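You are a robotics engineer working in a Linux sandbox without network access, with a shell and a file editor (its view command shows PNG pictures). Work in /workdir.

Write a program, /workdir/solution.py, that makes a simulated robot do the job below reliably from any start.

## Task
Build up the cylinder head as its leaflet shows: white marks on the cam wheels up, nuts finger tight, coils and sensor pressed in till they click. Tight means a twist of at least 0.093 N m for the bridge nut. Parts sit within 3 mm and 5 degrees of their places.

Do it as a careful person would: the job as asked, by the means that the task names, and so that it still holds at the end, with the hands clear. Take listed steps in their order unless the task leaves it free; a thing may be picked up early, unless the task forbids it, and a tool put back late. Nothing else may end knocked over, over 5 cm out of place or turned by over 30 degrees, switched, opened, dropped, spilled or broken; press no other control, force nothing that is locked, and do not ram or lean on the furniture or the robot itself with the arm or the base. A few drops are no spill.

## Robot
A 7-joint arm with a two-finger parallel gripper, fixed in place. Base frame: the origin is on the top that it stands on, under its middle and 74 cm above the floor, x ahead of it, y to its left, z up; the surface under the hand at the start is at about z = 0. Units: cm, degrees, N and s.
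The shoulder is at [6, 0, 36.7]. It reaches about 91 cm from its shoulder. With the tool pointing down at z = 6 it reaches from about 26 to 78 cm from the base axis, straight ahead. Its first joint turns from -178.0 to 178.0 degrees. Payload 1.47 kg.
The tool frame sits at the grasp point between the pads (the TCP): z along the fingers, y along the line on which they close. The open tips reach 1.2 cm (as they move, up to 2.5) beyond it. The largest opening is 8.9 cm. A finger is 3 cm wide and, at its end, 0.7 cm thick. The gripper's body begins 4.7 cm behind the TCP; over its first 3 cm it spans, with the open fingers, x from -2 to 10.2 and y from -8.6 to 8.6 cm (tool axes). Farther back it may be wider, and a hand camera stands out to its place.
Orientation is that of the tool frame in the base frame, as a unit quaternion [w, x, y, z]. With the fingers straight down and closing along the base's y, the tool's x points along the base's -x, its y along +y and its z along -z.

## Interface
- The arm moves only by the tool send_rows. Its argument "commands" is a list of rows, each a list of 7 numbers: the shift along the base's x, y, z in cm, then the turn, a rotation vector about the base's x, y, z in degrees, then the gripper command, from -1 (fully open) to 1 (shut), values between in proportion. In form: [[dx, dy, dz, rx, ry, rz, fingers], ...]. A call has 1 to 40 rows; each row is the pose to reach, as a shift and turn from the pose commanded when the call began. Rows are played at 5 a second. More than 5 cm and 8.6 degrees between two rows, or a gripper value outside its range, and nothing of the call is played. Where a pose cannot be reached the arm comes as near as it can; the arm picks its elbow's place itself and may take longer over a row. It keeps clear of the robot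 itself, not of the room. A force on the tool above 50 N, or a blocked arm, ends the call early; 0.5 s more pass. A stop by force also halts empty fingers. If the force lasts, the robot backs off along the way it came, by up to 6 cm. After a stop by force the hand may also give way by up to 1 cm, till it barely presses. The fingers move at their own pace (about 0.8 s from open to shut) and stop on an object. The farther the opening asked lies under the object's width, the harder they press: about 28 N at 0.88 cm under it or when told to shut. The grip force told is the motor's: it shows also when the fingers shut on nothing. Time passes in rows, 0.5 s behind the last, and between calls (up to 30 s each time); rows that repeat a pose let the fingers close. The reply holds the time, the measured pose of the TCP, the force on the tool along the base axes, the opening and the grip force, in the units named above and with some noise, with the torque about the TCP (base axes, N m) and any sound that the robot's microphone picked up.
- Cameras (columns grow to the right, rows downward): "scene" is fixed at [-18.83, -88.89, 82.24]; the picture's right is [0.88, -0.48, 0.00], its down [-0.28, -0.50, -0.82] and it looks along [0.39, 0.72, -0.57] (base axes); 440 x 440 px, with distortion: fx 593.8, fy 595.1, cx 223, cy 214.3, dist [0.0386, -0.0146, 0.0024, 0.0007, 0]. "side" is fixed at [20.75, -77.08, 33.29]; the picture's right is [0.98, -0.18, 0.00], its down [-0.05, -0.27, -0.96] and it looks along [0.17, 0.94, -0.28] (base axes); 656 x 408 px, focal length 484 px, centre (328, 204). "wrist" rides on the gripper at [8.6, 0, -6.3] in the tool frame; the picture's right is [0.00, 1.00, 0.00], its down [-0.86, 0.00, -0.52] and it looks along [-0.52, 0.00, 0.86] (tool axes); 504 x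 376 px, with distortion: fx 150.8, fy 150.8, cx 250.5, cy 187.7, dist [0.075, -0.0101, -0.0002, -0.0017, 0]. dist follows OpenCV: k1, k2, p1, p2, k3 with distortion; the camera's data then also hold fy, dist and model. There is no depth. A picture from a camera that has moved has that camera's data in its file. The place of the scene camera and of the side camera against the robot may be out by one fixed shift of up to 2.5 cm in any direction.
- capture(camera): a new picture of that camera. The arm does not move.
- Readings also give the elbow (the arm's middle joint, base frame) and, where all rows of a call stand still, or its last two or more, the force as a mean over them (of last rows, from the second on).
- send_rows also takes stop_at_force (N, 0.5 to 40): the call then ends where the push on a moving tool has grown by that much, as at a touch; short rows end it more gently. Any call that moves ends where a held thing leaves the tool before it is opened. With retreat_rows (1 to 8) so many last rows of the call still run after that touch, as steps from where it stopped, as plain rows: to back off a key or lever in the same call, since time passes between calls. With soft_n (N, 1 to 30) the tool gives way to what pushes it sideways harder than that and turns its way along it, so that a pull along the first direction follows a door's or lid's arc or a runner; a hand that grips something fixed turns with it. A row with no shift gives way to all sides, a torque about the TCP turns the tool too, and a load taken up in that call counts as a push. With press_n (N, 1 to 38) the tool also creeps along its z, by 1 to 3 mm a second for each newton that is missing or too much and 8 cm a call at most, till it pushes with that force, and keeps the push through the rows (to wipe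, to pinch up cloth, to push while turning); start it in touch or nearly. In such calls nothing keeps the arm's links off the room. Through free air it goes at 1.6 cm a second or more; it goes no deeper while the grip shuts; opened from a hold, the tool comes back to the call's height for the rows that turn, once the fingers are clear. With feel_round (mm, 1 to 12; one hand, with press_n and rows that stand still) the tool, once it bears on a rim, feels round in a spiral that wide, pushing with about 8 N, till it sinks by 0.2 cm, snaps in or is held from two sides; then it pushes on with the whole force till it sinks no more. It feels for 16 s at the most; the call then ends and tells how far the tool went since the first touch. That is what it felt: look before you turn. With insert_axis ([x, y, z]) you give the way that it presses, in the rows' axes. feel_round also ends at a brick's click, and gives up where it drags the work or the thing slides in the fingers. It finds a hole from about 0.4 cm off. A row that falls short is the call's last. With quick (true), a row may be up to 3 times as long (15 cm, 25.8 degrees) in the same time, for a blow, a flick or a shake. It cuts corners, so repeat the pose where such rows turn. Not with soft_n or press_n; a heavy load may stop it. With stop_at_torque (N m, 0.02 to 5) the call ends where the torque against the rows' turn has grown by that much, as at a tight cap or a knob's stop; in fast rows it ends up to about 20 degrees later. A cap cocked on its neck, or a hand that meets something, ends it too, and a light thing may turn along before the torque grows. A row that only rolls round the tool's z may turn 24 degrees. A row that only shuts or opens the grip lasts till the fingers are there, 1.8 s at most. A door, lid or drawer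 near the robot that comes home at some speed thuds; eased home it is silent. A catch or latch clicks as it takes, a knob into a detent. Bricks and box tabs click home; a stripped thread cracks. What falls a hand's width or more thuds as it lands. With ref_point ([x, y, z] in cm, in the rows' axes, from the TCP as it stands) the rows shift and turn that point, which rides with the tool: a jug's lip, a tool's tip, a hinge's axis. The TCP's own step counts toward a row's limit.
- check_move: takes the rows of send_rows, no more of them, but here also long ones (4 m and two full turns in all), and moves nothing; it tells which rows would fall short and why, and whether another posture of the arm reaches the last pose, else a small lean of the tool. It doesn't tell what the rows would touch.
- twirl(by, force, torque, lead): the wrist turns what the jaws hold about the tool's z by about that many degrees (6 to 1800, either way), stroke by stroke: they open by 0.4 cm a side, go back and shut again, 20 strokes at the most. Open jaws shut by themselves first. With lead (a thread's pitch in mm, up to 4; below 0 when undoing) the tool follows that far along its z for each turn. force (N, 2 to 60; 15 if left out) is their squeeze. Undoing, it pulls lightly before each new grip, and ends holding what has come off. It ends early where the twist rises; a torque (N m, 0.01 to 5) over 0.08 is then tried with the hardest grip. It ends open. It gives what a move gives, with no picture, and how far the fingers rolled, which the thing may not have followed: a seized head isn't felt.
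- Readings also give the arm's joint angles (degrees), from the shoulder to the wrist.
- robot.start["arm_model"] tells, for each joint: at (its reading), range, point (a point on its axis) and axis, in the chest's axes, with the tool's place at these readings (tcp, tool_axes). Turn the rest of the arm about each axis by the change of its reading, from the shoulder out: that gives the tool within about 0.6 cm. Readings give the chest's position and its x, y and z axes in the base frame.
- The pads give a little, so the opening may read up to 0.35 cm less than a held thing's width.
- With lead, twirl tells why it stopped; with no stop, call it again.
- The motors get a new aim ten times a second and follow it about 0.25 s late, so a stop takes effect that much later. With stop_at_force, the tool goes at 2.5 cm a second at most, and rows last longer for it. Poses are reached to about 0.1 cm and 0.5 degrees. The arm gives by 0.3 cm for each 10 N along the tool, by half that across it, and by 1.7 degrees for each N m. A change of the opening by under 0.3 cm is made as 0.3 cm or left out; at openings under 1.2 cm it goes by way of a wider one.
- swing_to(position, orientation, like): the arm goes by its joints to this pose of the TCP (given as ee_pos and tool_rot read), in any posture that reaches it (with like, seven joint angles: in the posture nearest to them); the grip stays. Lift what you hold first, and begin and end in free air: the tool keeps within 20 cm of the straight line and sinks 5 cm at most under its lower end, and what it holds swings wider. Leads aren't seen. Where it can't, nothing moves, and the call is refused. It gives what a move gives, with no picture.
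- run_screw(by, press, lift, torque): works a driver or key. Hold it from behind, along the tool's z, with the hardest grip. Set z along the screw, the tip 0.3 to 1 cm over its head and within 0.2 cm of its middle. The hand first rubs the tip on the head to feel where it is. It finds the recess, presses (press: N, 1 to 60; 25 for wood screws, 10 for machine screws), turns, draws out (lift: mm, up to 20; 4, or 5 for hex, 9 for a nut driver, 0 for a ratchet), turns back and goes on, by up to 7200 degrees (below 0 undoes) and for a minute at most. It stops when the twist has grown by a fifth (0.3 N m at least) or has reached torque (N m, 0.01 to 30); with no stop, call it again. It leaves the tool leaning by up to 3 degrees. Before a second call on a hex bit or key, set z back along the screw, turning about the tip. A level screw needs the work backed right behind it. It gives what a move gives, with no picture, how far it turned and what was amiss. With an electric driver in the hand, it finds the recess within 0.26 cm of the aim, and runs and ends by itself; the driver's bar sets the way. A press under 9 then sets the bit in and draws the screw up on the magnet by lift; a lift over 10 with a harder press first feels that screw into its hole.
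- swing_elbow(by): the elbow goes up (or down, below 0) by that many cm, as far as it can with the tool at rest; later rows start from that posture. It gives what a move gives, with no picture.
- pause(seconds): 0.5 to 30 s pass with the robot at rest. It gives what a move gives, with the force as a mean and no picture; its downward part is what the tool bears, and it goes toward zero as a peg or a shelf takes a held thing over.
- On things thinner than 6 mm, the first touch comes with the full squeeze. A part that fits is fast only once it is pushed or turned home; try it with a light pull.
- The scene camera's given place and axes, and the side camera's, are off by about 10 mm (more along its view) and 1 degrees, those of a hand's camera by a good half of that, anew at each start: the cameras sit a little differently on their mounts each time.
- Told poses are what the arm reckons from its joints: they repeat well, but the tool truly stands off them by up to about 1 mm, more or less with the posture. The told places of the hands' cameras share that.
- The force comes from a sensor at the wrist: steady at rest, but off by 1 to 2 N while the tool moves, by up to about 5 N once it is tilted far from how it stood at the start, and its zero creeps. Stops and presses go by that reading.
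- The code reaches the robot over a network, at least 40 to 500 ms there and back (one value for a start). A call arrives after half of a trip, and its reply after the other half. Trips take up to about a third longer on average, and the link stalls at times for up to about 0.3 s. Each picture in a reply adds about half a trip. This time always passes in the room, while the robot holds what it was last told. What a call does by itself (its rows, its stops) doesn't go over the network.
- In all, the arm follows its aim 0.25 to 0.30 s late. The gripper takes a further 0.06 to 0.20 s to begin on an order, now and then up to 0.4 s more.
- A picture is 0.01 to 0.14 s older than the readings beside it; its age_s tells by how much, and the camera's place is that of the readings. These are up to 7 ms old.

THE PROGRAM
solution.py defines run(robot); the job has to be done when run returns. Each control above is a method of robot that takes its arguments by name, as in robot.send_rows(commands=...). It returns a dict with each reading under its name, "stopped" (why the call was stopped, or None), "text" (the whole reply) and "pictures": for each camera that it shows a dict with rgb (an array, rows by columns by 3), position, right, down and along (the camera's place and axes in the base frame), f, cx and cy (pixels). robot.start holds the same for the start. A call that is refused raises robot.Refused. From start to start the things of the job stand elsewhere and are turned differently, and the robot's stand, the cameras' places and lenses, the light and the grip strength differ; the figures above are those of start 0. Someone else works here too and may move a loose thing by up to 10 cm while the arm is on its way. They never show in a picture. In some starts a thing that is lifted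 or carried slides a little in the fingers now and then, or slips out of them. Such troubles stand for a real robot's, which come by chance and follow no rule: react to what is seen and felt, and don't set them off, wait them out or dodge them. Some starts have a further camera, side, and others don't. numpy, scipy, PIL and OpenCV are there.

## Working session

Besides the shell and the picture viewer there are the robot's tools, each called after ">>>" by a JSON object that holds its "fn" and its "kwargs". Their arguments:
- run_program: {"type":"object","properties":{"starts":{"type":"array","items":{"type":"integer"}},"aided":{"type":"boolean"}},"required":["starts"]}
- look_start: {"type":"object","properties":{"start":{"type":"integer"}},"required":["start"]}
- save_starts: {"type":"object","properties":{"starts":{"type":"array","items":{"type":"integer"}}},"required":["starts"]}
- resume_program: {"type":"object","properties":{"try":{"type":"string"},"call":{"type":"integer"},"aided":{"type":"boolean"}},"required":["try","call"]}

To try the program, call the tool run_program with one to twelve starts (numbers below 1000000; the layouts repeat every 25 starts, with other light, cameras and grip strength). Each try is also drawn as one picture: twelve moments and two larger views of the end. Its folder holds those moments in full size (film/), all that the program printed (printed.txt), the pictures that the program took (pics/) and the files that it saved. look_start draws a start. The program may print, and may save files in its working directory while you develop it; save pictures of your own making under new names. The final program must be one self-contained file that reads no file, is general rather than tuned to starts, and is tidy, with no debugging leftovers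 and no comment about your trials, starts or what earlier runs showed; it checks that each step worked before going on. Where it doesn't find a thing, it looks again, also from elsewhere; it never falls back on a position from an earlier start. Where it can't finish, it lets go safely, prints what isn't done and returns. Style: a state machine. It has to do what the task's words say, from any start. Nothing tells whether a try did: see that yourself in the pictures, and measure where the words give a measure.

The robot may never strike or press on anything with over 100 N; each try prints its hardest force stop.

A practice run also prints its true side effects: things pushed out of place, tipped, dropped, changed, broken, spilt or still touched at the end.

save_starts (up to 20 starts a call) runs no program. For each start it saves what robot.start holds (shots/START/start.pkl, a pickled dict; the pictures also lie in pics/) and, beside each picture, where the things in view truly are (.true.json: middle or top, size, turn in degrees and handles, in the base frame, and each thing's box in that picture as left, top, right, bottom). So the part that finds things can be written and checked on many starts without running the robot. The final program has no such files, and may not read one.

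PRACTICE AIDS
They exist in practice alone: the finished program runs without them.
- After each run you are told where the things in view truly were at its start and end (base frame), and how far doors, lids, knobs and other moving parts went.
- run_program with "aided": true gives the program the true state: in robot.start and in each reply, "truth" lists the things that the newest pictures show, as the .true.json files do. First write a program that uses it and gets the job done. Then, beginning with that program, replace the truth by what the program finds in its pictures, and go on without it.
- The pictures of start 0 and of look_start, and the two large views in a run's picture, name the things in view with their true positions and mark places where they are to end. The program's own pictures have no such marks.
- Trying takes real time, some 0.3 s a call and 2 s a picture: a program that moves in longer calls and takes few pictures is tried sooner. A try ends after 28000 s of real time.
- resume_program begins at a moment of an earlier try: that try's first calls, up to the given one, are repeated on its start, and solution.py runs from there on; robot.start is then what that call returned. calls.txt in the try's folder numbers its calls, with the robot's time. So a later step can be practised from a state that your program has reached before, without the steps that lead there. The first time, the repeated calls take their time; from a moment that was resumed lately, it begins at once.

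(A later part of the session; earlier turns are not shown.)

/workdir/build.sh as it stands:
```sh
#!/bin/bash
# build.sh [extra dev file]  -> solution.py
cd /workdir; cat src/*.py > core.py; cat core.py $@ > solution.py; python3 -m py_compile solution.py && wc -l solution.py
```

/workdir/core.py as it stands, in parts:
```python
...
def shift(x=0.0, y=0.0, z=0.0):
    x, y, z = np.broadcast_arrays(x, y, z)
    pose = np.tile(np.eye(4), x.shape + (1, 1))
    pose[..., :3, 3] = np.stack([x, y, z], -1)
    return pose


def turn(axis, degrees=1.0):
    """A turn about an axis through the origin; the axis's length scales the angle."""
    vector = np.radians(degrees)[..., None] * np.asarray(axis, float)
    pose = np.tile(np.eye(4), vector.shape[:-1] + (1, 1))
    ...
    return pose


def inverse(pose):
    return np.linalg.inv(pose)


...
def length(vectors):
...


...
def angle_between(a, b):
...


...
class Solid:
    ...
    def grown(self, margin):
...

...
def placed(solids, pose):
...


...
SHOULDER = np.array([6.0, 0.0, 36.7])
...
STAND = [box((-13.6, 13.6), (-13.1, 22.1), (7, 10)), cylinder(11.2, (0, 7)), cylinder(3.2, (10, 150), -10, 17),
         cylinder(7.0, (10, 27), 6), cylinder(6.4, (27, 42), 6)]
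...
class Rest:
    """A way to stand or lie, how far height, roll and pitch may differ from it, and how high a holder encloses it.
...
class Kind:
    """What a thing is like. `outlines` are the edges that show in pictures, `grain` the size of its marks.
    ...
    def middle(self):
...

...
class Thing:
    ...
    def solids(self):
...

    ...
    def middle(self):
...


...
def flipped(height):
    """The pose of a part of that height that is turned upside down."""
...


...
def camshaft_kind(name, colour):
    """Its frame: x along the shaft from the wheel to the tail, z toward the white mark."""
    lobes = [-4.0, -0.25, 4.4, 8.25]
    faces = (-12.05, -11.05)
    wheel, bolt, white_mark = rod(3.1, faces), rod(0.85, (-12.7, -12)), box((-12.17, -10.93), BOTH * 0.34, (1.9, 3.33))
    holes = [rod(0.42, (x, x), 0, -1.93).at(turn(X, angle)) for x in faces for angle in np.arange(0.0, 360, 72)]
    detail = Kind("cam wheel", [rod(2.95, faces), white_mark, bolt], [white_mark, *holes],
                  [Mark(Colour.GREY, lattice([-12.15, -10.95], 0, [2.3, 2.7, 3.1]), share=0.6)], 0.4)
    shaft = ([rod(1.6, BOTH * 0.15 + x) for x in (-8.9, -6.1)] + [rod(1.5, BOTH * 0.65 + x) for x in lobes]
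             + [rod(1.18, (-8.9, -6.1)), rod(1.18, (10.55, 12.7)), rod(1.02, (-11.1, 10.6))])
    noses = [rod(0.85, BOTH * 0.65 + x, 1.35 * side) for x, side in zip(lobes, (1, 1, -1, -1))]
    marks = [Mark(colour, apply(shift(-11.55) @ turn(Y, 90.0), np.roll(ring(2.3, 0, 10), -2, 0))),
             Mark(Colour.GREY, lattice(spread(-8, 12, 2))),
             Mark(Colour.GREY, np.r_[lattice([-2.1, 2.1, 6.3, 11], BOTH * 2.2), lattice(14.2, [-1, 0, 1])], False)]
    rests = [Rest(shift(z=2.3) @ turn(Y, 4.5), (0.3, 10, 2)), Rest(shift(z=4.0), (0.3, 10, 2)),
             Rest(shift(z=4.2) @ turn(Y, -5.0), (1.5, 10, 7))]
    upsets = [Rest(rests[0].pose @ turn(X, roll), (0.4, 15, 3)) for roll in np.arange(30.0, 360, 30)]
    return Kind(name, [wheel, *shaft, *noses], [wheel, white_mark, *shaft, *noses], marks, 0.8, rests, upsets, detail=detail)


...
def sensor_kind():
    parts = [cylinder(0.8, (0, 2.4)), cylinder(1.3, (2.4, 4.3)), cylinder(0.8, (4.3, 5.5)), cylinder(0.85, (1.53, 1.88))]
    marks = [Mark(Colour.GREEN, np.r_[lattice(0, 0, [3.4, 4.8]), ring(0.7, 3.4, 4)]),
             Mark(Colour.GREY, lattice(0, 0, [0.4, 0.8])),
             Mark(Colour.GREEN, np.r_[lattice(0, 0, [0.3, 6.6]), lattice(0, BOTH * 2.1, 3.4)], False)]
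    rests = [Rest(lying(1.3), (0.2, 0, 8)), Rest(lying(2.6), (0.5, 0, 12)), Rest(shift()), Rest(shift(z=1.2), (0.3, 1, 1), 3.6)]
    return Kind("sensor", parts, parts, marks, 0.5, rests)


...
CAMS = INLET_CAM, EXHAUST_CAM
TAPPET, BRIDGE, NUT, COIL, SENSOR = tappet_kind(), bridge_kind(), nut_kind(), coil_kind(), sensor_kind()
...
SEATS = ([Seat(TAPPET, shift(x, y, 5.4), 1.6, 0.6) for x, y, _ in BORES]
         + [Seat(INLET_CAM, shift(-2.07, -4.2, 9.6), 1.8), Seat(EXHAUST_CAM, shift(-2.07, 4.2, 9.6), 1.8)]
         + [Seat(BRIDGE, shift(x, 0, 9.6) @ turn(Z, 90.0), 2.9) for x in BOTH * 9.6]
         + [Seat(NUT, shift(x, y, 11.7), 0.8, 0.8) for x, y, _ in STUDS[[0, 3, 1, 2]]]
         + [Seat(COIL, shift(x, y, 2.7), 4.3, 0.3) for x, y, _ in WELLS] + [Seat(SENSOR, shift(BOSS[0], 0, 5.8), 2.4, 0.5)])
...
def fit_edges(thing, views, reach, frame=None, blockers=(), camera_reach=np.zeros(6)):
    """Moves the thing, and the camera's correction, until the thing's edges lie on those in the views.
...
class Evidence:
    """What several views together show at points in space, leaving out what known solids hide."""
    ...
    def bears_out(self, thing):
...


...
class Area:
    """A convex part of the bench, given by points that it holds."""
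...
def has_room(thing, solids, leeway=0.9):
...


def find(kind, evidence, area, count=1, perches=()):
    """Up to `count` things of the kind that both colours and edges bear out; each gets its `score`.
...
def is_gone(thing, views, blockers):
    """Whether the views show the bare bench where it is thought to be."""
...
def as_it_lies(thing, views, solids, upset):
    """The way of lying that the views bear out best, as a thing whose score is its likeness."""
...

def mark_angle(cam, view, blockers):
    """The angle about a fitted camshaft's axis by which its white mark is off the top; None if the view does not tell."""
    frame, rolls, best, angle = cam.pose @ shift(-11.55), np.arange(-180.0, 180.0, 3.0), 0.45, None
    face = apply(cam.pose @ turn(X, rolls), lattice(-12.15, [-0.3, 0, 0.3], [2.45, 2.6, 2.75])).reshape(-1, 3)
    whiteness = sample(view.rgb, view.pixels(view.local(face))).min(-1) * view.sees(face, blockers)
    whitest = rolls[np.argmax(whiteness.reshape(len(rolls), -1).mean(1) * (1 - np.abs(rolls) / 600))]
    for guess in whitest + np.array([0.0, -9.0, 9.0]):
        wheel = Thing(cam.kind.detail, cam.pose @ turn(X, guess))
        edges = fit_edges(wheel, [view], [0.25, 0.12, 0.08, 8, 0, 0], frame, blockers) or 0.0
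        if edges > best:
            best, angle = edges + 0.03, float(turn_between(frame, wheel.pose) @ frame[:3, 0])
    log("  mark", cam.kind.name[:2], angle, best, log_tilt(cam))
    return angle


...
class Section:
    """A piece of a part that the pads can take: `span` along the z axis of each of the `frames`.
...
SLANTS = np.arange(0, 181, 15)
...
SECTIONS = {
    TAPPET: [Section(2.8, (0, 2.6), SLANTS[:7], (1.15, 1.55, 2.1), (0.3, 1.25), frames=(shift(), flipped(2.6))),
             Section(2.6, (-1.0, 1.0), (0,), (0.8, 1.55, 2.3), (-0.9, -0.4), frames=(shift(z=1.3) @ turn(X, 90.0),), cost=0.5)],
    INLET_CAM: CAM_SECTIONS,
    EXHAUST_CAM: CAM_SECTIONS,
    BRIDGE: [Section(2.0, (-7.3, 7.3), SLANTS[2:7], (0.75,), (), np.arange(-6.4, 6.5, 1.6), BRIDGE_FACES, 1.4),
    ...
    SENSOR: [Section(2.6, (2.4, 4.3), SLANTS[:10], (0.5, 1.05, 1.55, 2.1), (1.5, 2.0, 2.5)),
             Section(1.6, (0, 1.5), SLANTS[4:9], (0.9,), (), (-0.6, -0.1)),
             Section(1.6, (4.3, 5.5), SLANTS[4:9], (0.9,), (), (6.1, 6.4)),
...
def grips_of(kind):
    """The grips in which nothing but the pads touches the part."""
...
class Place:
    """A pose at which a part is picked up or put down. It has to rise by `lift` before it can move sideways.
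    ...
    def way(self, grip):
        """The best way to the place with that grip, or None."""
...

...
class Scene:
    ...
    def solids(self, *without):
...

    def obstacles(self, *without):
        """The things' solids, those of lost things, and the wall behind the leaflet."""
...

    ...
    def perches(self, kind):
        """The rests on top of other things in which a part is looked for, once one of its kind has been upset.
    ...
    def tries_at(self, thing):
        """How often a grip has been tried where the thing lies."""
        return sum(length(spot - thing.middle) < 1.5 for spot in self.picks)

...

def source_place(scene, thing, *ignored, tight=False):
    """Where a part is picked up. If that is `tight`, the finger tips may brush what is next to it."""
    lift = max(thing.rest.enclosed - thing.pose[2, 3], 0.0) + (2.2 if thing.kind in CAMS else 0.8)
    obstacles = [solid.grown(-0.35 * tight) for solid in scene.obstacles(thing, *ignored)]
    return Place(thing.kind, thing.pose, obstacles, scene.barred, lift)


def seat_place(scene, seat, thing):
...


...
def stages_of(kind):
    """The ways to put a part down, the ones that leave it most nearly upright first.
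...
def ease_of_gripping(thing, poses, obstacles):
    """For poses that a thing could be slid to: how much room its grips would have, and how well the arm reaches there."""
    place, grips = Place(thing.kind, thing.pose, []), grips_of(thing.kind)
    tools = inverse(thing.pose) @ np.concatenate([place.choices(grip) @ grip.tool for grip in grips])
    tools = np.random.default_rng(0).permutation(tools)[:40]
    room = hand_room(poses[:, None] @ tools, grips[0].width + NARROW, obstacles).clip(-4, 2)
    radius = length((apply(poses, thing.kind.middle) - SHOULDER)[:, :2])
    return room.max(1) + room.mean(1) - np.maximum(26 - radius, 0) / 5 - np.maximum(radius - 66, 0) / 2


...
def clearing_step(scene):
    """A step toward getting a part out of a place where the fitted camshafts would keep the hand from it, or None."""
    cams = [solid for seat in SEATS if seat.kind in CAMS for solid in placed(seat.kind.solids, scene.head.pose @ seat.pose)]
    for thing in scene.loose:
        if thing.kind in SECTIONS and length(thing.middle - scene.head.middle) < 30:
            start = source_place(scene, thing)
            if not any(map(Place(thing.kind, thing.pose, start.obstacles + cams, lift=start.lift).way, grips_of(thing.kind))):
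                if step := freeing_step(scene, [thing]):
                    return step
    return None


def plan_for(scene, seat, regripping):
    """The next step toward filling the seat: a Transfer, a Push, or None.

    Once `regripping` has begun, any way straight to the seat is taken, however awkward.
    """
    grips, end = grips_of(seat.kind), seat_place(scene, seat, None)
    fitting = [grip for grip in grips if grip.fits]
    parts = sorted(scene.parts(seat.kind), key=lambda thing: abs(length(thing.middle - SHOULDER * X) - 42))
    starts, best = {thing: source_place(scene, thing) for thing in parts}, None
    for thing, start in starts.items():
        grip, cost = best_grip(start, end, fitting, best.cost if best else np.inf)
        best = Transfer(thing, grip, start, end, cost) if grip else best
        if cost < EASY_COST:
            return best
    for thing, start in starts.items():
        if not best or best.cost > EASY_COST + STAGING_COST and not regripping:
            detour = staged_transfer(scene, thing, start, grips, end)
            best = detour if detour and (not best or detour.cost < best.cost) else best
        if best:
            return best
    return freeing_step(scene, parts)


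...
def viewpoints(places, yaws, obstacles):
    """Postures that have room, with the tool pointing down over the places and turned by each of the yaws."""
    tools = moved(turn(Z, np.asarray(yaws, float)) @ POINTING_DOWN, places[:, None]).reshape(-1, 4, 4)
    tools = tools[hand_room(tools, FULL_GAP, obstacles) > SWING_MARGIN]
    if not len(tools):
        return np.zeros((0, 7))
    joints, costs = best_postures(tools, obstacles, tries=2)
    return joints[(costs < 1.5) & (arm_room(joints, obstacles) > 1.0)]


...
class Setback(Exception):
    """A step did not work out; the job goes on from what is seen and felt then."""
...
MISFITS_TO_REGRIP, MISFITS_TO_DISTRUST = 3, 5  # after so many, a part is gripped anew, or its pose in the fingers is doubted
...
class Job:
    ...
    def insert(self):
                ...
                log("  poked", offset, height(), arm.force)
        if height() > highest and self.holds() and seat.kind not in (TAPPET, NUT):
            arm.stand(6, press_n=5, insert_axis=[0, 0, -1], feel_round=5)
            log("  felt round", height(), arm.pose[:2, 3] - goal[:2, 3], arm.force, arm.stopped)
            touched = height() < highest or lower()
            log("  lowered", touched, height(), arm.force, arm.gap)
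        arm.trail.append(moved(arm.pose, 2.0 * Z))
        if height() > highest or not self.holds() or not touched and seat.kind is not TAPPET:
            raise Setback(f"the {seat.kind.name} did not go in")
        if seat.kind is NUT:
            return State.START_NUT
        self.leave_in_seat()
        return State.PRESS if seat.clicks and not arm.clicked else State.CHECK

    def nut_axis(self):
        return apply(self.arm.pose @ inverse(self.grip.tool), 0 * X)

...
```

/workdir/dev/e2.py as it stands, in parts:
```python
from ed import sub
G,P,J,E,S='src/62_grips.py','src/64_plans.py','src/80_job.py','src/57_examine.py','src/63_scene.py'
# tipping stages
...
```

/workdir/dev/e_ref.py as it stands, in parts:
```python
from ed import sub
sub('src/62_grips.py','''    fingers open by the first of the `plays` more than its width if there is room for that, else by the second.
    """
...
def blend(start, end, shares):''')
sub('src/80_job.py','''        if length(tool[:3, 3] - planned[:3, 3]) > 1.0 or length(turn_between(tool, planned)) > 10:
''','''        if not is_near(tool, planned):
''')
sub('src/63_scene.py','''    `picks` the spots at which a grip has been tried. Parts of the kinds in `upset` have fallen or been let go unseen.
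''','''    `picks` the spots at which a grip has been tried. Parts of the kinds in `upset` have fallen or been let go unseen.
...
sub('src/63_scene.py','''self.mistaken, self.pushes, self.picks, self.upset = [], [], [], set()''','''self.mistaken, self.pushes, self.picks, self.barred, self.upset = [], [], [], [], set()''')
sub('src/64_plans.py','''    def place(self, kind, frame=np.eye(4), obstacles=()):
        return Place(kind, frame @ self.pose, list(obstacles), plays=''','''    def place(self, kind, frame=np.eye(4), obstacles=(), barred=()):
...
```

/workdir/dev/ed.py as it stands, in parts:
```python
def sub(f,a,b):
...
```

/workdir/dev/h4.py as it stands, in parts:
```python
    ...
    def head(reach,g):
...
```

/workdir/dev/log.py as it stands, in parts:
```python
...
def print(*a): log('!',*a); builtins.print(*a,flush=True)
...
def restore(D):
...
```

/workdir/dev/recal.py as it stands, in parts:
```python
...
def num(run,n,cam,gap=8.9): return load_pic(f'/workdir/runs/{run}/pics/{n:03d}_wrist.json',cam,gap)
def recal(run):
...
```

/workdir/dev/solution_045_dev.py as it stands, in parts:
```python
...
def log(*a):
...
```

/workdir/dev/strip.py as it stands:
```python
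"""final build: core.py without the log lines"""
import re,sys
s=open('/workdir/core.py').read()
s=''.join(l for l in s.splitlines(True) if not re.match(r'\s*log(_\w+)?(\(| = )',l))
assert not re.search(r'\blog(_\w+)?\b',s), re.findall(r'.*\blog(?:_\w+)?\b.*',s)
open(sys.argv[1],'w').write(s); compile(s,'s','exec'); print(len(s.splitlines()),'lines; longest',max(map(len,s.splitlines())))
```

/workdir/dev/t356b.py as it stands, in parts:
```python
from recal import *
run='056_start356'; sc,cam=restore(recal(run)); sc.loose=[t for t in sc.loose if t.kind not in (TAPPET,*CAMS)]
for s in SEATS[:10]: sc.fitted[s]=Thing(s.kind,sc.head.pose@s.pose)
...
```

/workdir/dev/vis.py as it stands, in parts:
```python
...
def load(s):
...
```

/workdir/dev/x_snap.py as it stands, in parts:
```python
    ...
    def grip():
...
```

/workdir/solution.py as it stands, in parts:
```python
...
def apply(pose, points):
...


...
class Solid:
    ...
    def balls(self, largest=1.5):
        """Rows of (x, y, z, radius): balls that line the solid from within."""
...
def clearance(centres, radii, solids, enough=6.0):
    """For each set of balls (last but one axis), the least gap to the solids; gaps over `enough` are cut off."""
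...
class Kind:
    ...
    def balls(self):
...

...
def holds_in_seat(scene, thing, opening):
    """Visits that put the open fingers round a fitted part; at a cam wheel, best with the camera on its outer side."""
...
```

View /workdir/v/pm.png

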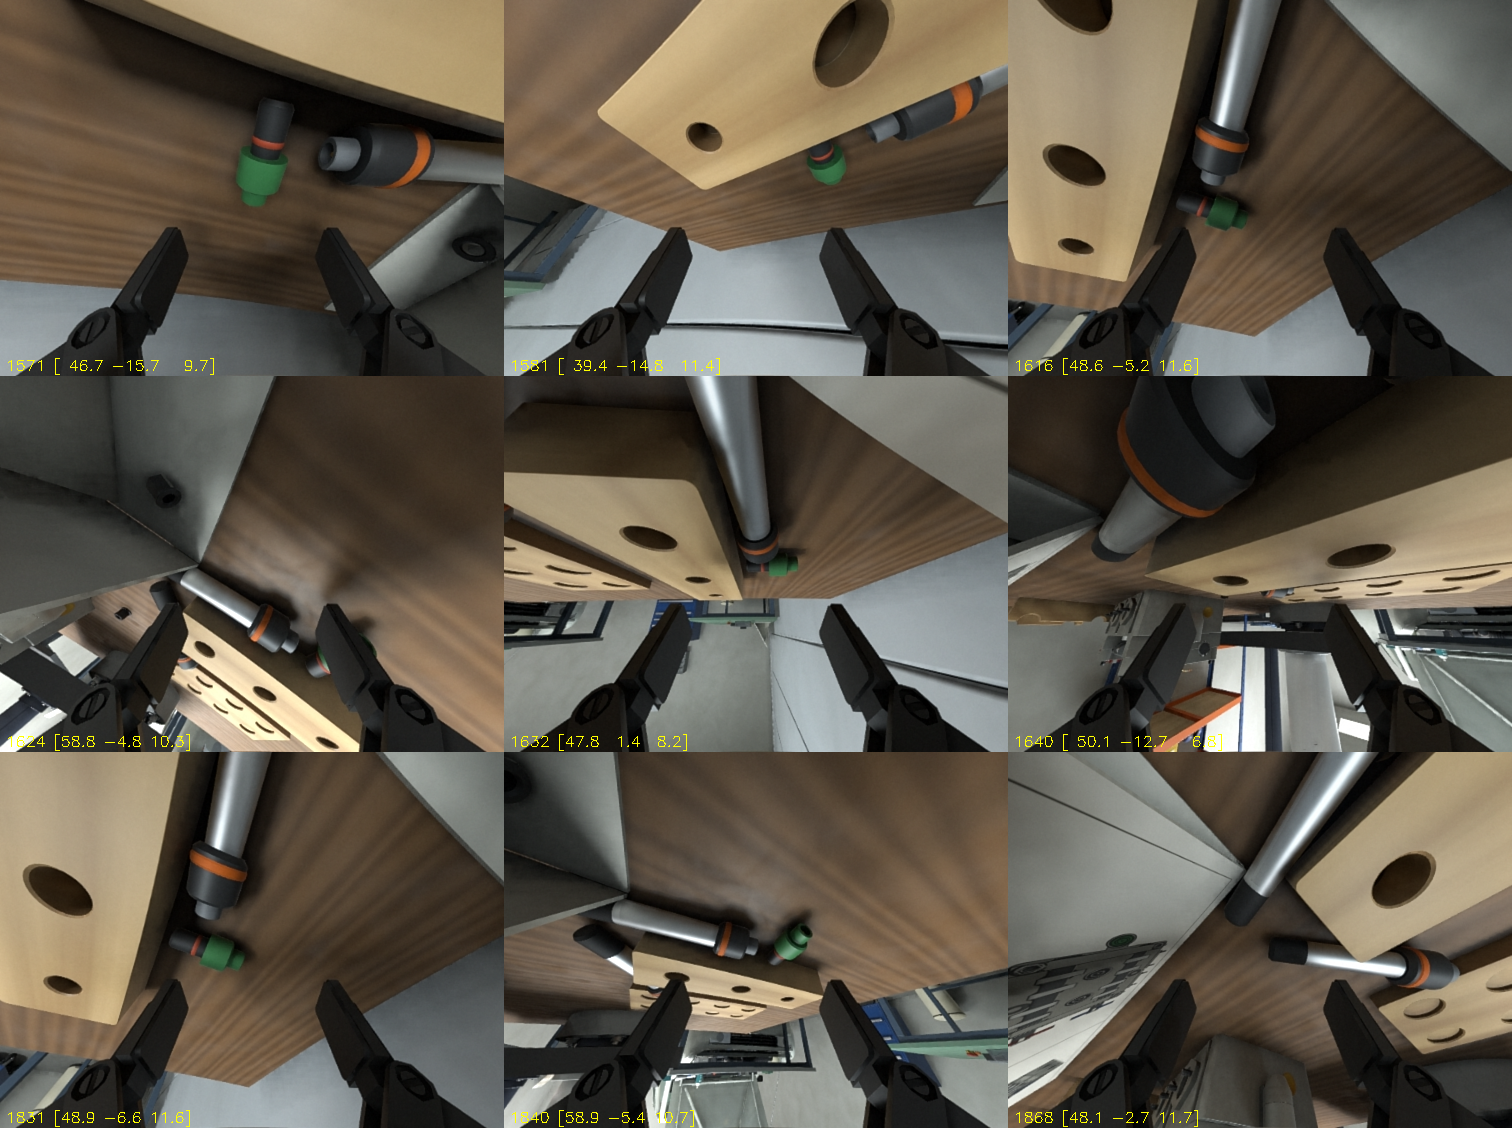

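```bash
cd /workdir/dev && export OMP_NUM_THREADS=1 && cp core.py core_old.py 2>/dev/null; cp ../core.py core_old.py; python3 - <<'E'
from ed import sub
sub('src/63_scene.py','return sum(length(spot - thing.middle) < 1.5 for spot in self.picks)','return len([spot for spot in self.picks if length(spot - thing.middle) < 1.5])')
sub('src/30_things.py','return Kind(name, [wheel, *shaft, *noses], [wheel','return Kind(name, [wheel, bolt, *shaft, *noses], [wheel')
sub('src/30_things.py','return Kind("sensor", parts, parts, marks, 0.5, rests)','return Kind("sensor", parts, parts, marks, 0.5, rests, [Rest(flipped(5.5))])')
sub('src/62_grips.py','''             Section(1.6, (0, 1.5), SLANTS[4:9]''','''             Section(2.6, (1.2, 3.1), SLANTS[2:5], (1.05, 1.55), (0.6, 1.2), frames=(flipped(5.5),), cost=0.3),
             Section(1.6, (0, 1.5), SLANTS[4:9]''')
sub('src/64_plans.py','''def source_place(scene, thing, *ignored, tight=False):''','''def wheel_guards(things, kind):
    """Room round the cam wheels for taking a part of that kind: till a bridge holds them, a touch can unseat them."""
    return [solid.grown(0.7) for cam in things if cam.kind in CAMS and kind in (BRIDGE, *CAMS) for solid in cam.solids[:2]]


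def source_place(scene, thing, *ignored, tight=False):''')
sub('src/64_plans.py','''    obstacles = [solid.grown(-0.35 * tight) for solid in scene.obstacles(thing, *ignored)]
    return Place(thing.kind, thing.pose, obstacles, scene.barred, lift)''','''    obstacles = scene.obstacles(thing, *ignored) + wheel_guards(scene.fitted.values(), thing.kind)
    return Place(thing.kind, thing.pose, [solid.grown(-0.35 * tight) for solid in obstacles], scene.barred, lift)''')
sub('src/64_plans.py','''    cams = [solid for seat in SEATS if seat.kind in CAMS for solid in placed(seat.kind.solids, scene.head.pose @ seat.pose)]
    for thing in scene.loose:
        if thing.kind in SECTIONS and length(thing.middle - scene.head.middle) < 30:
            start = source_place(scene, thing)
            if not any(map(Place(thing.kind, thing.pose, start.obstacles + cams, lift=start.lift).way, grips_of(thing.kind))):''','''    cams = [Thing(seat.kind, scene.head.pose @ seat.pose) for seat in SEATS if seat.kind in CAMS]
    for thing in scene.loose:
        if thing.kind in SECTIONS and length(thing.middle - scene.head.middle) < 30:
            start = source_place(scene, thing)
            later = start.obstacles + [solid for cam in cams for solid in cam.solids] + wheel_guards(cams, thing.kind)
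            if not any(map(Place(thing.kind, thing.pose, later, lift=start.lift).way, grips_of(thing.kind))):''')
sub('src/64_plans.py','''    grips, end = grips_of(seat.kind), seat_place(scene, seat, None)
    fitting = [grip for grip in grips if grip.fits]
    parts = sorted(scene.parts(seat.kind), key=lambda thing: abs(length(thing.middle - SHOULDER * X) - 42))
''','''    parts = sorted(scene.parts(seat.kind), key=lambda thing: abs(length(thing.middle - SHOULDER * X) - 42))
    grips, end = grips_of(seat.kind), seat_place(scene, seat, parts[0] if len(parts) == 1 else None)
    fitting = [grip for grip in grips if grip.fits]
''')
sub('src/64_plans.py','''    tools = np.random.default_rng(0).permutation(tools)[:40]
''','''    if not len(tools):
        return np.zeros(len(poses))
    tools = np.random.default_rng(0).permutation(tools)[:40]
''')
sub('src/57_examine.py','''def mark_angle(cam, view, blockers):''','''def as_unseated(cam, head, views, blockers):
    """A fitted camshaft as the views show it if one of its collars has been knocked up onto the saddle; else None."""
    tail, guesses = cam.pose @ shift(11.65), []
    for offset, pitch in ((0.0, 0.0), (0.45, 3.0), (-0.45, 3.0)):
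        pose = tail @ shift(offset) @ turn(Y, pitch) @ inverse(tail) @ cam.pose
        guess = Thing(cam.kind, pose, Rest(pose, (0.3, 10, 2), perch=head), examined=True)
        guess.score = fit_edges(guess, views, [0.15, 0.08, 0.06, 8, 0.5, 0.2], tail, blockers) or 0.0
        guesses.append(guess)
    best = max(guesses, key=lambda guess: guess.score)
    return best if best.score > guesses[0].score + 0.15 else None


def mark_angle(cam, view, blockers):''')
sub('src/80_job.py','''            raise Setback(f"the {seat.kind.name} did not go in")
''','''            if seat.kind is BRIDGE:
                self.note_unseated_cams(views)
            raise Setback(f"the {seat.kind.name} did not go in")
''')
sub('src/80_job.py','''    def nut_axis(self):''','''    def note_unseated_cams(self, views):
        """Counts a camshaft that has left its saddles as loose again; the part in the hand is then put down first."""
        scene = self.scene
        for seat, cam in list(scene.fitted.items()):
            if seat.kind in CAMS and (seen := as_unseated(cam, scene.head, views, STAND + scene.solids(cam))):
                del scene.fitted[seat]
                scene.loose.append(seen)
                self.misfits = max(self.misfits, MISFITS_TO_REGRIP)

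    def nut_axis(self):''')
E
cd .. && ./build.sh dev/log.py && cp final_056.py solution.py && grep -n '\] \* \|) \* \[' src/*.py | grep -v '\[1, 1, 0\]' | cut -c1-190
cd dev && cat > t57.py <<'E'
from recal import *
t0=time.time(); lean=lambda T:round(angle_between(T[:3,2],-Z))
def show(p):
    if p is None: return print('  None')
    if isinstance(p,Push): return print('  push',p.thing.kind.name,p.stroke)
    print('  ',p.thing.kind.name,p.thing.middle,'STAGE %.0f'%angle_between(p.stage.pose[:3,2],Z) if p.stage else 'direct',round(p.cost,2),p.grip.width,lean(p.start.way(p.grip).tool),lean(p.end.way(p.grip).tool),round(time.time()-t0))
if sys.argv[1]=='a':
    run='056_start356'; sc,cam=restore(recal(run)); sc.loose=[t for t in sc.loose if t.kind is not TAPPET]
    for s in SEATS[:8]: sc.fitted[s]=Thing(s.kind,sc.head.pose@s.pose)
    show(clearing_step(sc))
    sc.loose=[t for t in sc.loose if t.kind not in CAMS]
    for s in SEATS[:10]: sc.fitted[s]=Thing(s.kind,sc.head.pose@s.pose)
    b=[t for t in sc.loose if t.kind is BRIDGE and abs(t.middle[1]-25)<3][0]; keep=list(sc.loose); sc.loose=[t for t in keep if t.kind is not BRIDGE or t is b]; show(plan_for(sc,SEATS[10],False)); sc.loose=keep; sc.loose.remove(b)
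    for ns in ((861,),(928,),(1101,1085)):
        V=[num(run,n,cam,2) for n in ns]; R=[as_unseated(sc.fitted[s],sc.head,V,STAND+sc.solids(sc.fitted[s])) for s in SEATS[8:10]]; print(ns,[r and (r.middle,r.score) for r in R])
    del sc.fitted[SEATS[9]]; sc.loose.append(R[1]); p=plan_for(sc,SEATS[9],True); show(p)
    print('gone',is_gone(R[1],V,STAND+sc.solids(R[1])))
else:
    run='056_start350'; sc,cam=restore(recal(run)); sc.loose=[t for t in sc.loose if t.kind not in SECTIONS]
    for s in SEATS[:-1]: sc.fitted[s]=Thing(s.kind,sc.head.pose@s.pose)
    sc.upset.add(SENSOR); far=[num(run,n,cam) for n in (2465,2468,2474,2478,2420)]
    for ns in ((2488,2496,2504,2514,2522),(2622,2631,2640,2648),(2713,2721,2729,2737)):
        V=[num(run,n,cam) for n in ns]; sol=sc.solids()
        seen=find(SENSOR,Evidence(V[:1]+far,STAND+sol),Area([[34.5,41,0]],2.0),1,sc.perches(SENSOR)) or find(SENSOR,Evidence(far,STAND+sol),Area([[34.5,41,0]],8.0),1,sc.perches(SENSOR))
        s=as_it_lies(seen[0],V[:1],sol,True); print(seen[0].middle,angle_between(s.pose[:3,2],Z),s.middle,s.score)
        s=as_it_lies(s,V,sol,True); print('  ->',angle_between(s.pose[:3,2],Z),s.middle,s.score,Evidence(V,STAND+sol).bears_out(s),has_room(s,STAND+sol))
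    sc.loose.append(replace(s,examined=True)); show(plan_for(sc,SEATS[-1],True)); print([(round(angle_between(t.pose[:3,2],Z)),t.height) for t in stages_of(SENSOR)])
E
(timeout 120 python3 t57.py a > r1.txt 2>&1 & timeout 120 python3 t57.py b > r2.txt 2>&1; wait; cat r1.txt r2.txt)
```

```text
3105 solution.py
src/10_geometry.py:16:    vector = np.radians(degrees)[..., None] * np.asarray(axis, float)
src/10_geometry.py:54:    poses[..., :3, 3] = start[:3, 3] + shares[..., None] * (end[:3, 3] - start[:3, 3])
src/10_geometry.py:158:            centres = np.stack([inner[0] * np.cos(angle), inner[0] * np.sin(angle), z], -1)
src/10_geometry.py:200:        nearest = np.clip(middles @ rays.T / np.sum(rays ** 2, 1), 0, 1)[..., None] * rays
src/20_robot.py:99:        along = UPPER_ARM[0] * np.sin(q4) + UPPER_ARM[2] * np.cos(q4) + FOREARM[2]
src/50_fit.py:34:    across = along[:, ::-1] * [1, -1]
src/50_fit.py:36:    spots = (pixels[:, None, None] + offsets[:, None, None] * across[:, None, None]
src/50_fit.py:37:             + np.array([-1.0, 0, 1])[:, None] * along[:, None, None])
src/55_search.py:57:    spots = area.spots(kind.grain) + anchor[2] * Z
src/55_search.py:172:            likely += [thing] * has_room(thing, evidence.solids)
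src/60_paths.py:67:        change[:, 0] += change[:, 2] * np.cos(stoop)
src/60_paths.py:102:    joints = start + spread(0, 1, 2.5 / max(joint_distance(start, end), 2.5))[:, None] * (end - start)
src/63_scene.py:49:        rests = [replace(rest, pose=moved(rest.pose, 2 * slab.middle[2] * Z), perch=slab)
src/64_plans.py:220:    contacts = centres[ball] + radii[ball, None] * normals
src/64_plans.py:232:            ridge = np.outer([0, -0.45, 0.45], radii[ball[k]] * lying_axis(thing))
src/64_plans.py:249:        tried_once += [push] * int(tries == 1)
src/70_arm.py:96:                self.sweep(moved(self.pose, np.outer(np.linspace(0, 1, 8), 0.03 * self.force[2] * Z)))
src/70_arm.py:121:        return self.sweep([self.pose] * (rows + 1), **options)
src/70_arm.py:164:                barred += [np.array([self.joints, end])] * (longest < 65)
src/80_job.py:82:        self.scene.barred += [tool] * (not arrived)
src/80_job.py:107:        for yaw, side, height in zip(np.arange(0.0, 360, 45), [6, 6, -6, -6] * 2, [18.5, 24] * 4):
src/80_job.py:314:            self.scene.barred += [tool] * (self.scene.tries_at(thing) > 1)
src/80_job.py:391:        self.arm.feel(*stops, moved(stops[-1], -stops[-1][2, 3] * Z), force=3, step=0.15)
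src/80_job.py:574:            top = thing.middle + 0.8 * thing.kind.middle[2] * Z
src/80_job.py:658:        undone = [self.fault] * bool(self.fault) + ["not fitted: " + ", ".join(left)] * bool(left)
   bridge [32.74 25.48  1.07] STAGE 0 2.31 2.0 0 0 2
  push bridge [4.95 4.95 0.  ]
(861,) [None, None]
(928,) [None, (array([32.16, 11.53, 10.29]), 0.614413662435872)]
(1101, 1085) [None, (array([32.19, 11.52, 10.29]), 0.5788962800227461)]
   exhaust camshaft [32.19 11.52 10.29] direct 1.04 3.7 6 0 18
gone False
[35.08 41.25  1.07] 89.99999999999999 [34.74 41.28  2.6 ] 0.24133906164058813
  -> 180.0 [34.32 41.11  2.75] 0.5234429342930825 0.8138669003909773 True
[34.05 41.55  4.03] 180.0 [34.23 41.16  2.75] 0.47168463538040595
  -> 180.0 [34.26 41.17  2.75] 0.5775676345149909 0.812834030398637 True
[34.17 40.53  3.93] 180.0 [34.55 41.08  2.75] 0.26189356385443374
  -> 180.0 [34.29 41.09  2.75] 0.5904125705416226 0.8038924745643804 True
   sensor [34.29 41.09  2.75] STAGE 90 5.7 2.6 30 60 13
[(90, 0.0), (90, 0.5), (90, 1.0), (180, 0.0), (180, 0.5), (180, 1.0)]
```

```bash
cd /workdir/dev && export OMP_NUM_THREADS=1 && cat > t58.py <<'E'
from vis import *
import os,re
done={}
for d in sorted(glob.glob('/workdir/runs/0[45]*_start*'),reverse=True):
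    s=int(d.split('start')[1])%25
    if s in done or not os.path.exists(d+'/log.txt'): continue
    F=sorted(glob.glob(d+'/state*.pkl'),key=lambda f:int(re.findall(r'state(\d+)',f)[0]))
    for f in F:
        D=pickle.load(open(f,'rb'))
        if len(D['scene']['fitted'])==8: done[s]=(d,D); break
for s in sorted(done)[int(sys.argv[1])::2]:
    t0=time.time(); d,D=done[s]; sc,cam=restore(D); c=clearing_step(sc)
    out=[s,os.path.basename(d),c and (type(c).__name__,c.thing.kind.name)]
    if c: sc.loose.remove(c.thing)
    sc.loose=[t for t in sc.loose if t.kind not in CAMS]
    for k in SEATS[8:10]: sc.fitted[k]=Thing(k.kind,sc.head.pose@k.pose)
    g=wheel_guards(sc.fitted.values(),BRIDGE)
    out.append([round(float(clearance(apply(t.pose,t.kind.balls[:,:3])*[1,1,0]+9.6*Z,1.0,g,30)),1) for t in sc.parts(BRIDGE)])
    out.append([any(True for _ in itertools.islice(holds_in_seat(sc,sc.fitted[k],7.1),1)) for k in SEATS[8:10]])
    print(*out,round(time.time()-t0),flush=True)
E
(timeout 150 python3 t58.py 0 > r1.txt 2>&1 & timeout 150 python3 t58.py 1 > r2.txt 2>&1; wait; cat r1.txt r2.txt)
cd /workdir && ./build.sh && python3 dev/strip.py /workdir/solution.py && awk 'length>134' solution.py | wc -l && grep -c 'log' solution.py; grep -n 'log' solution.py | head; python3 -c "import solution" && cp solution.py final_057.py && cp -r src src_057 && diff final_056.py final_057.py | grep -c '^[<>]'
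```

```text
0 050_start325 None [4.0, 13.2] [True, True] 1
2 049_start327 ('Push', 'bridge') [21.2] [True, True] 10
4 050_start329 None [1.3, 11.1] [True, True] 1
6 055_start331 ('Transfer', 'bridge') [15.6] [True, True] 2
8 050_start333 None [19.9, 6.2] [True, True] 0
10 048_start310 None [16.9, 17.0] [True, True] 1
12 054_start337 None [8.5, 21.4] [True, True] 1
14 049_start314 None [9.8, 13.0] [True, True] 1
16 049_start316 None [21.8, 30.0] [True, True] 0
18 045_start218 ('Push', 'bridge') [11.2] [True, True] 11
20 050_start320 None [-0.8, 19.7] [True, True] 0
22 050_start322 None [2.1, 9.1] [True, True] 1
24 050_start324 None [10.5, 11.0] [True, True] 0
1 050_start326 None [9.5, 21.9] [True, True] 0
3 050_start328 None [1.2, 13.2] [True, True] 1
5 049_start330 None [2.3, 23.4] [True, True] 0
7 050_start332 None [2.8, 10.9] [True, True] 0
9 049_start309 ('Transfer', 'inlet camshaft') [25.0, 10.9] [True, True] 1
11 049_start311 ('Transfer', 'bridge') [12.3] [True, True] 3
13 049_start313 ('Push', 'bridge') [21.5] [True, True] 11
15 049_start315 None [3.0, 5.1] [True, True] 1
17 049_start317 ('Push', 'bridge') [13.4] [True, True] 10
19 050_start319 None [2.5, 7.1] [True, True] 2
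21 050_start321 None [6.3, 15.6] [True, True] 1
23 049_start323 None [30.0, 30.0] [True, True] 1
3020 solution.py
2985 lines; longest 134
0
1
1038:    wooden = cv2.morphologyEx(wooden.reshape(len(axis), -1).astype(np.uint8), cv2.MORPH_OPEN, np.ones((3, 3), np.uint8))
50
```

```bash
cd /workdir && for d in 049_start327 045_start218 049_start309 049_start311 049_start313 049_start317; do echo $d; grep -E 'plan (push|8|9|10|11) ' runs/$d/log.txt | cut -c1-110; done
```

```text
049_start327
  plan push bridge [17.83 11.86 1.07] [23.3 14.53 1.12] [0.00 7.00 0.00] 35 4.04 
  plan push bridge [17.84 11.13 1.07] [23.1 15.19 2.15] [-1.15 2.77 -0.60] 20 4.99 top
  plan push bridge [17.62 12.18 1.07] [23.0 15.55 1.12] [-1.53 3.70 0.00] 35 4.02 
  plan 8 bridge [17.26 14.39 1.07] STAGE t0 h0.0 2.26 w 2.00 lean 0 0
  plan 8 inlet camshaft [6.29 31.1 4.08]  1.72 w 2.04 lean 1 0
  plan 9 exhaust camshaft [10.73 39.1 4.08]  1.06 w 3.70 lean 2 0
  plan 10 bridge [37.6 -30.5 1.07]  1.11 w 2.00 lean 0 0
  plan 11 bridge [20.4 47.4 1.07]  0.78 w 2.00 lean 0 0
045_start218
  plan push bridge [4.68 23.0 1.07] [11.68 21.5 1.12] [-2.68 6.47 0.00] 65 3.56 
  plan 8 inlet camshaft [33.4 40.2 4.07]  1.36 w 3.70 lean 2 0
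  plan 9 exhaust camshaft [56.4 47.3 2.27]  0.98 w 3.70 lean 6 0
  plan 10 bridge [16.08 43.8 1.07]  0.80 w 2.00 lean 0 0
  plan 11 bridge [2.26 25.2 1.07] STAGE t0 h0.0 7.88 w 2.00 lean 60 60
  plan 11 bridge [9.35 44.2 1.07]  1.16 w 2.00 lean 0 0
049_start309
  plan 8 sensor [18.56 12.78 1.30] STAGE t90 h0.0 5.96 w 2.60 lean 33 30
  plan 8 sensor [18.56 12.81 1.30] STAGE t90 h0.0 6.53 w 2.60 lean 33 30
  plan 8 sensor [18.61 12.78 1.30] STAGE t90 h0.0 7.02 w 2.60 lean 33 30
  plan push sensor [18.59 12.78 1.30] [17.17 14.11 2.10] [2.12 -2.12 -0.60] 65 4.84 top
  plan 8 inlet camshaft [19.17 41.7 2.27]  1.95 w 2.04 lean 5 0
  plan 9 exhaust camshaft [49.1 58.5 2.89]  1.87 w 2.04 lean 10 15
  plan 10 bridge [2.49 59.2 1.07]  0.75 w 2.00 lean 0 0
  plan 11 bridge [22.4 58.8 1.07]  0.83 w 2.00 lean 0 0
049_start311
  plan 8 inlet camshaft [29.2 44.0 4.07]  2.02 w 3.70 lean 30 30
  plan 9 exhaust camshaft [38.1 41.8 4.08]  1.16 w 3.70 lean 3 0
  plan 10 bridge [9.43 36.7 1.07]  1.18 w 2.00 lean 0 0
  plan 10 bridge [9.44 36.5 1.07]  1.18 w 2.00 lean 0 0
  plan 11 bridge [25.1 24.3 1.07] STAGE t0 h0.0 4.88 w 2.00 lean 30 30
  plan 11 bridge [9.35 44.2 1.07]  1.73 w 2.00 lean 15 15
049_start313
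  plan push bridge [16.14 12.19 1.07] [15.16 12.08 1.17] [4.95 4.95 0.00] 50 3.93 
  plan 8 inlet camshaft [33.6 22.9 4.09]  2.02 w 2.04 lean 12 15
  plan 9 exhaust camshaft [42.8 22.9 4.10]  0.81 w 3.70 lean 3 0
  plan 10 bridge [14.79 33.5 1.07]  1.49 w 2.00 lean 15 15
  plan 11 bridge [20.9 15.94 1.07]  1.94 w 2.00 lean 0 0
049_start317
  plan push bridge [15.65 25.2 1.07] [15.00 24.2 1.17] [0.00 7.00 0.00] 35 3.43 
  plan 8 inlet camshaft [32.3 46.8 4.09]  1.37 w 3.70 lean 15 15
  plan 9 exhaust camshaft [41.5 47.6 4.08]  0.88 w 3.70 lean 3 0
  plan 10 bridge [8.79 38.8 1.07]  0.69 w 2.00 lean 0 0
  plan 11 bridge [16.29 31.1 1.07]  1.77 w 2.00 lean 15 15
```

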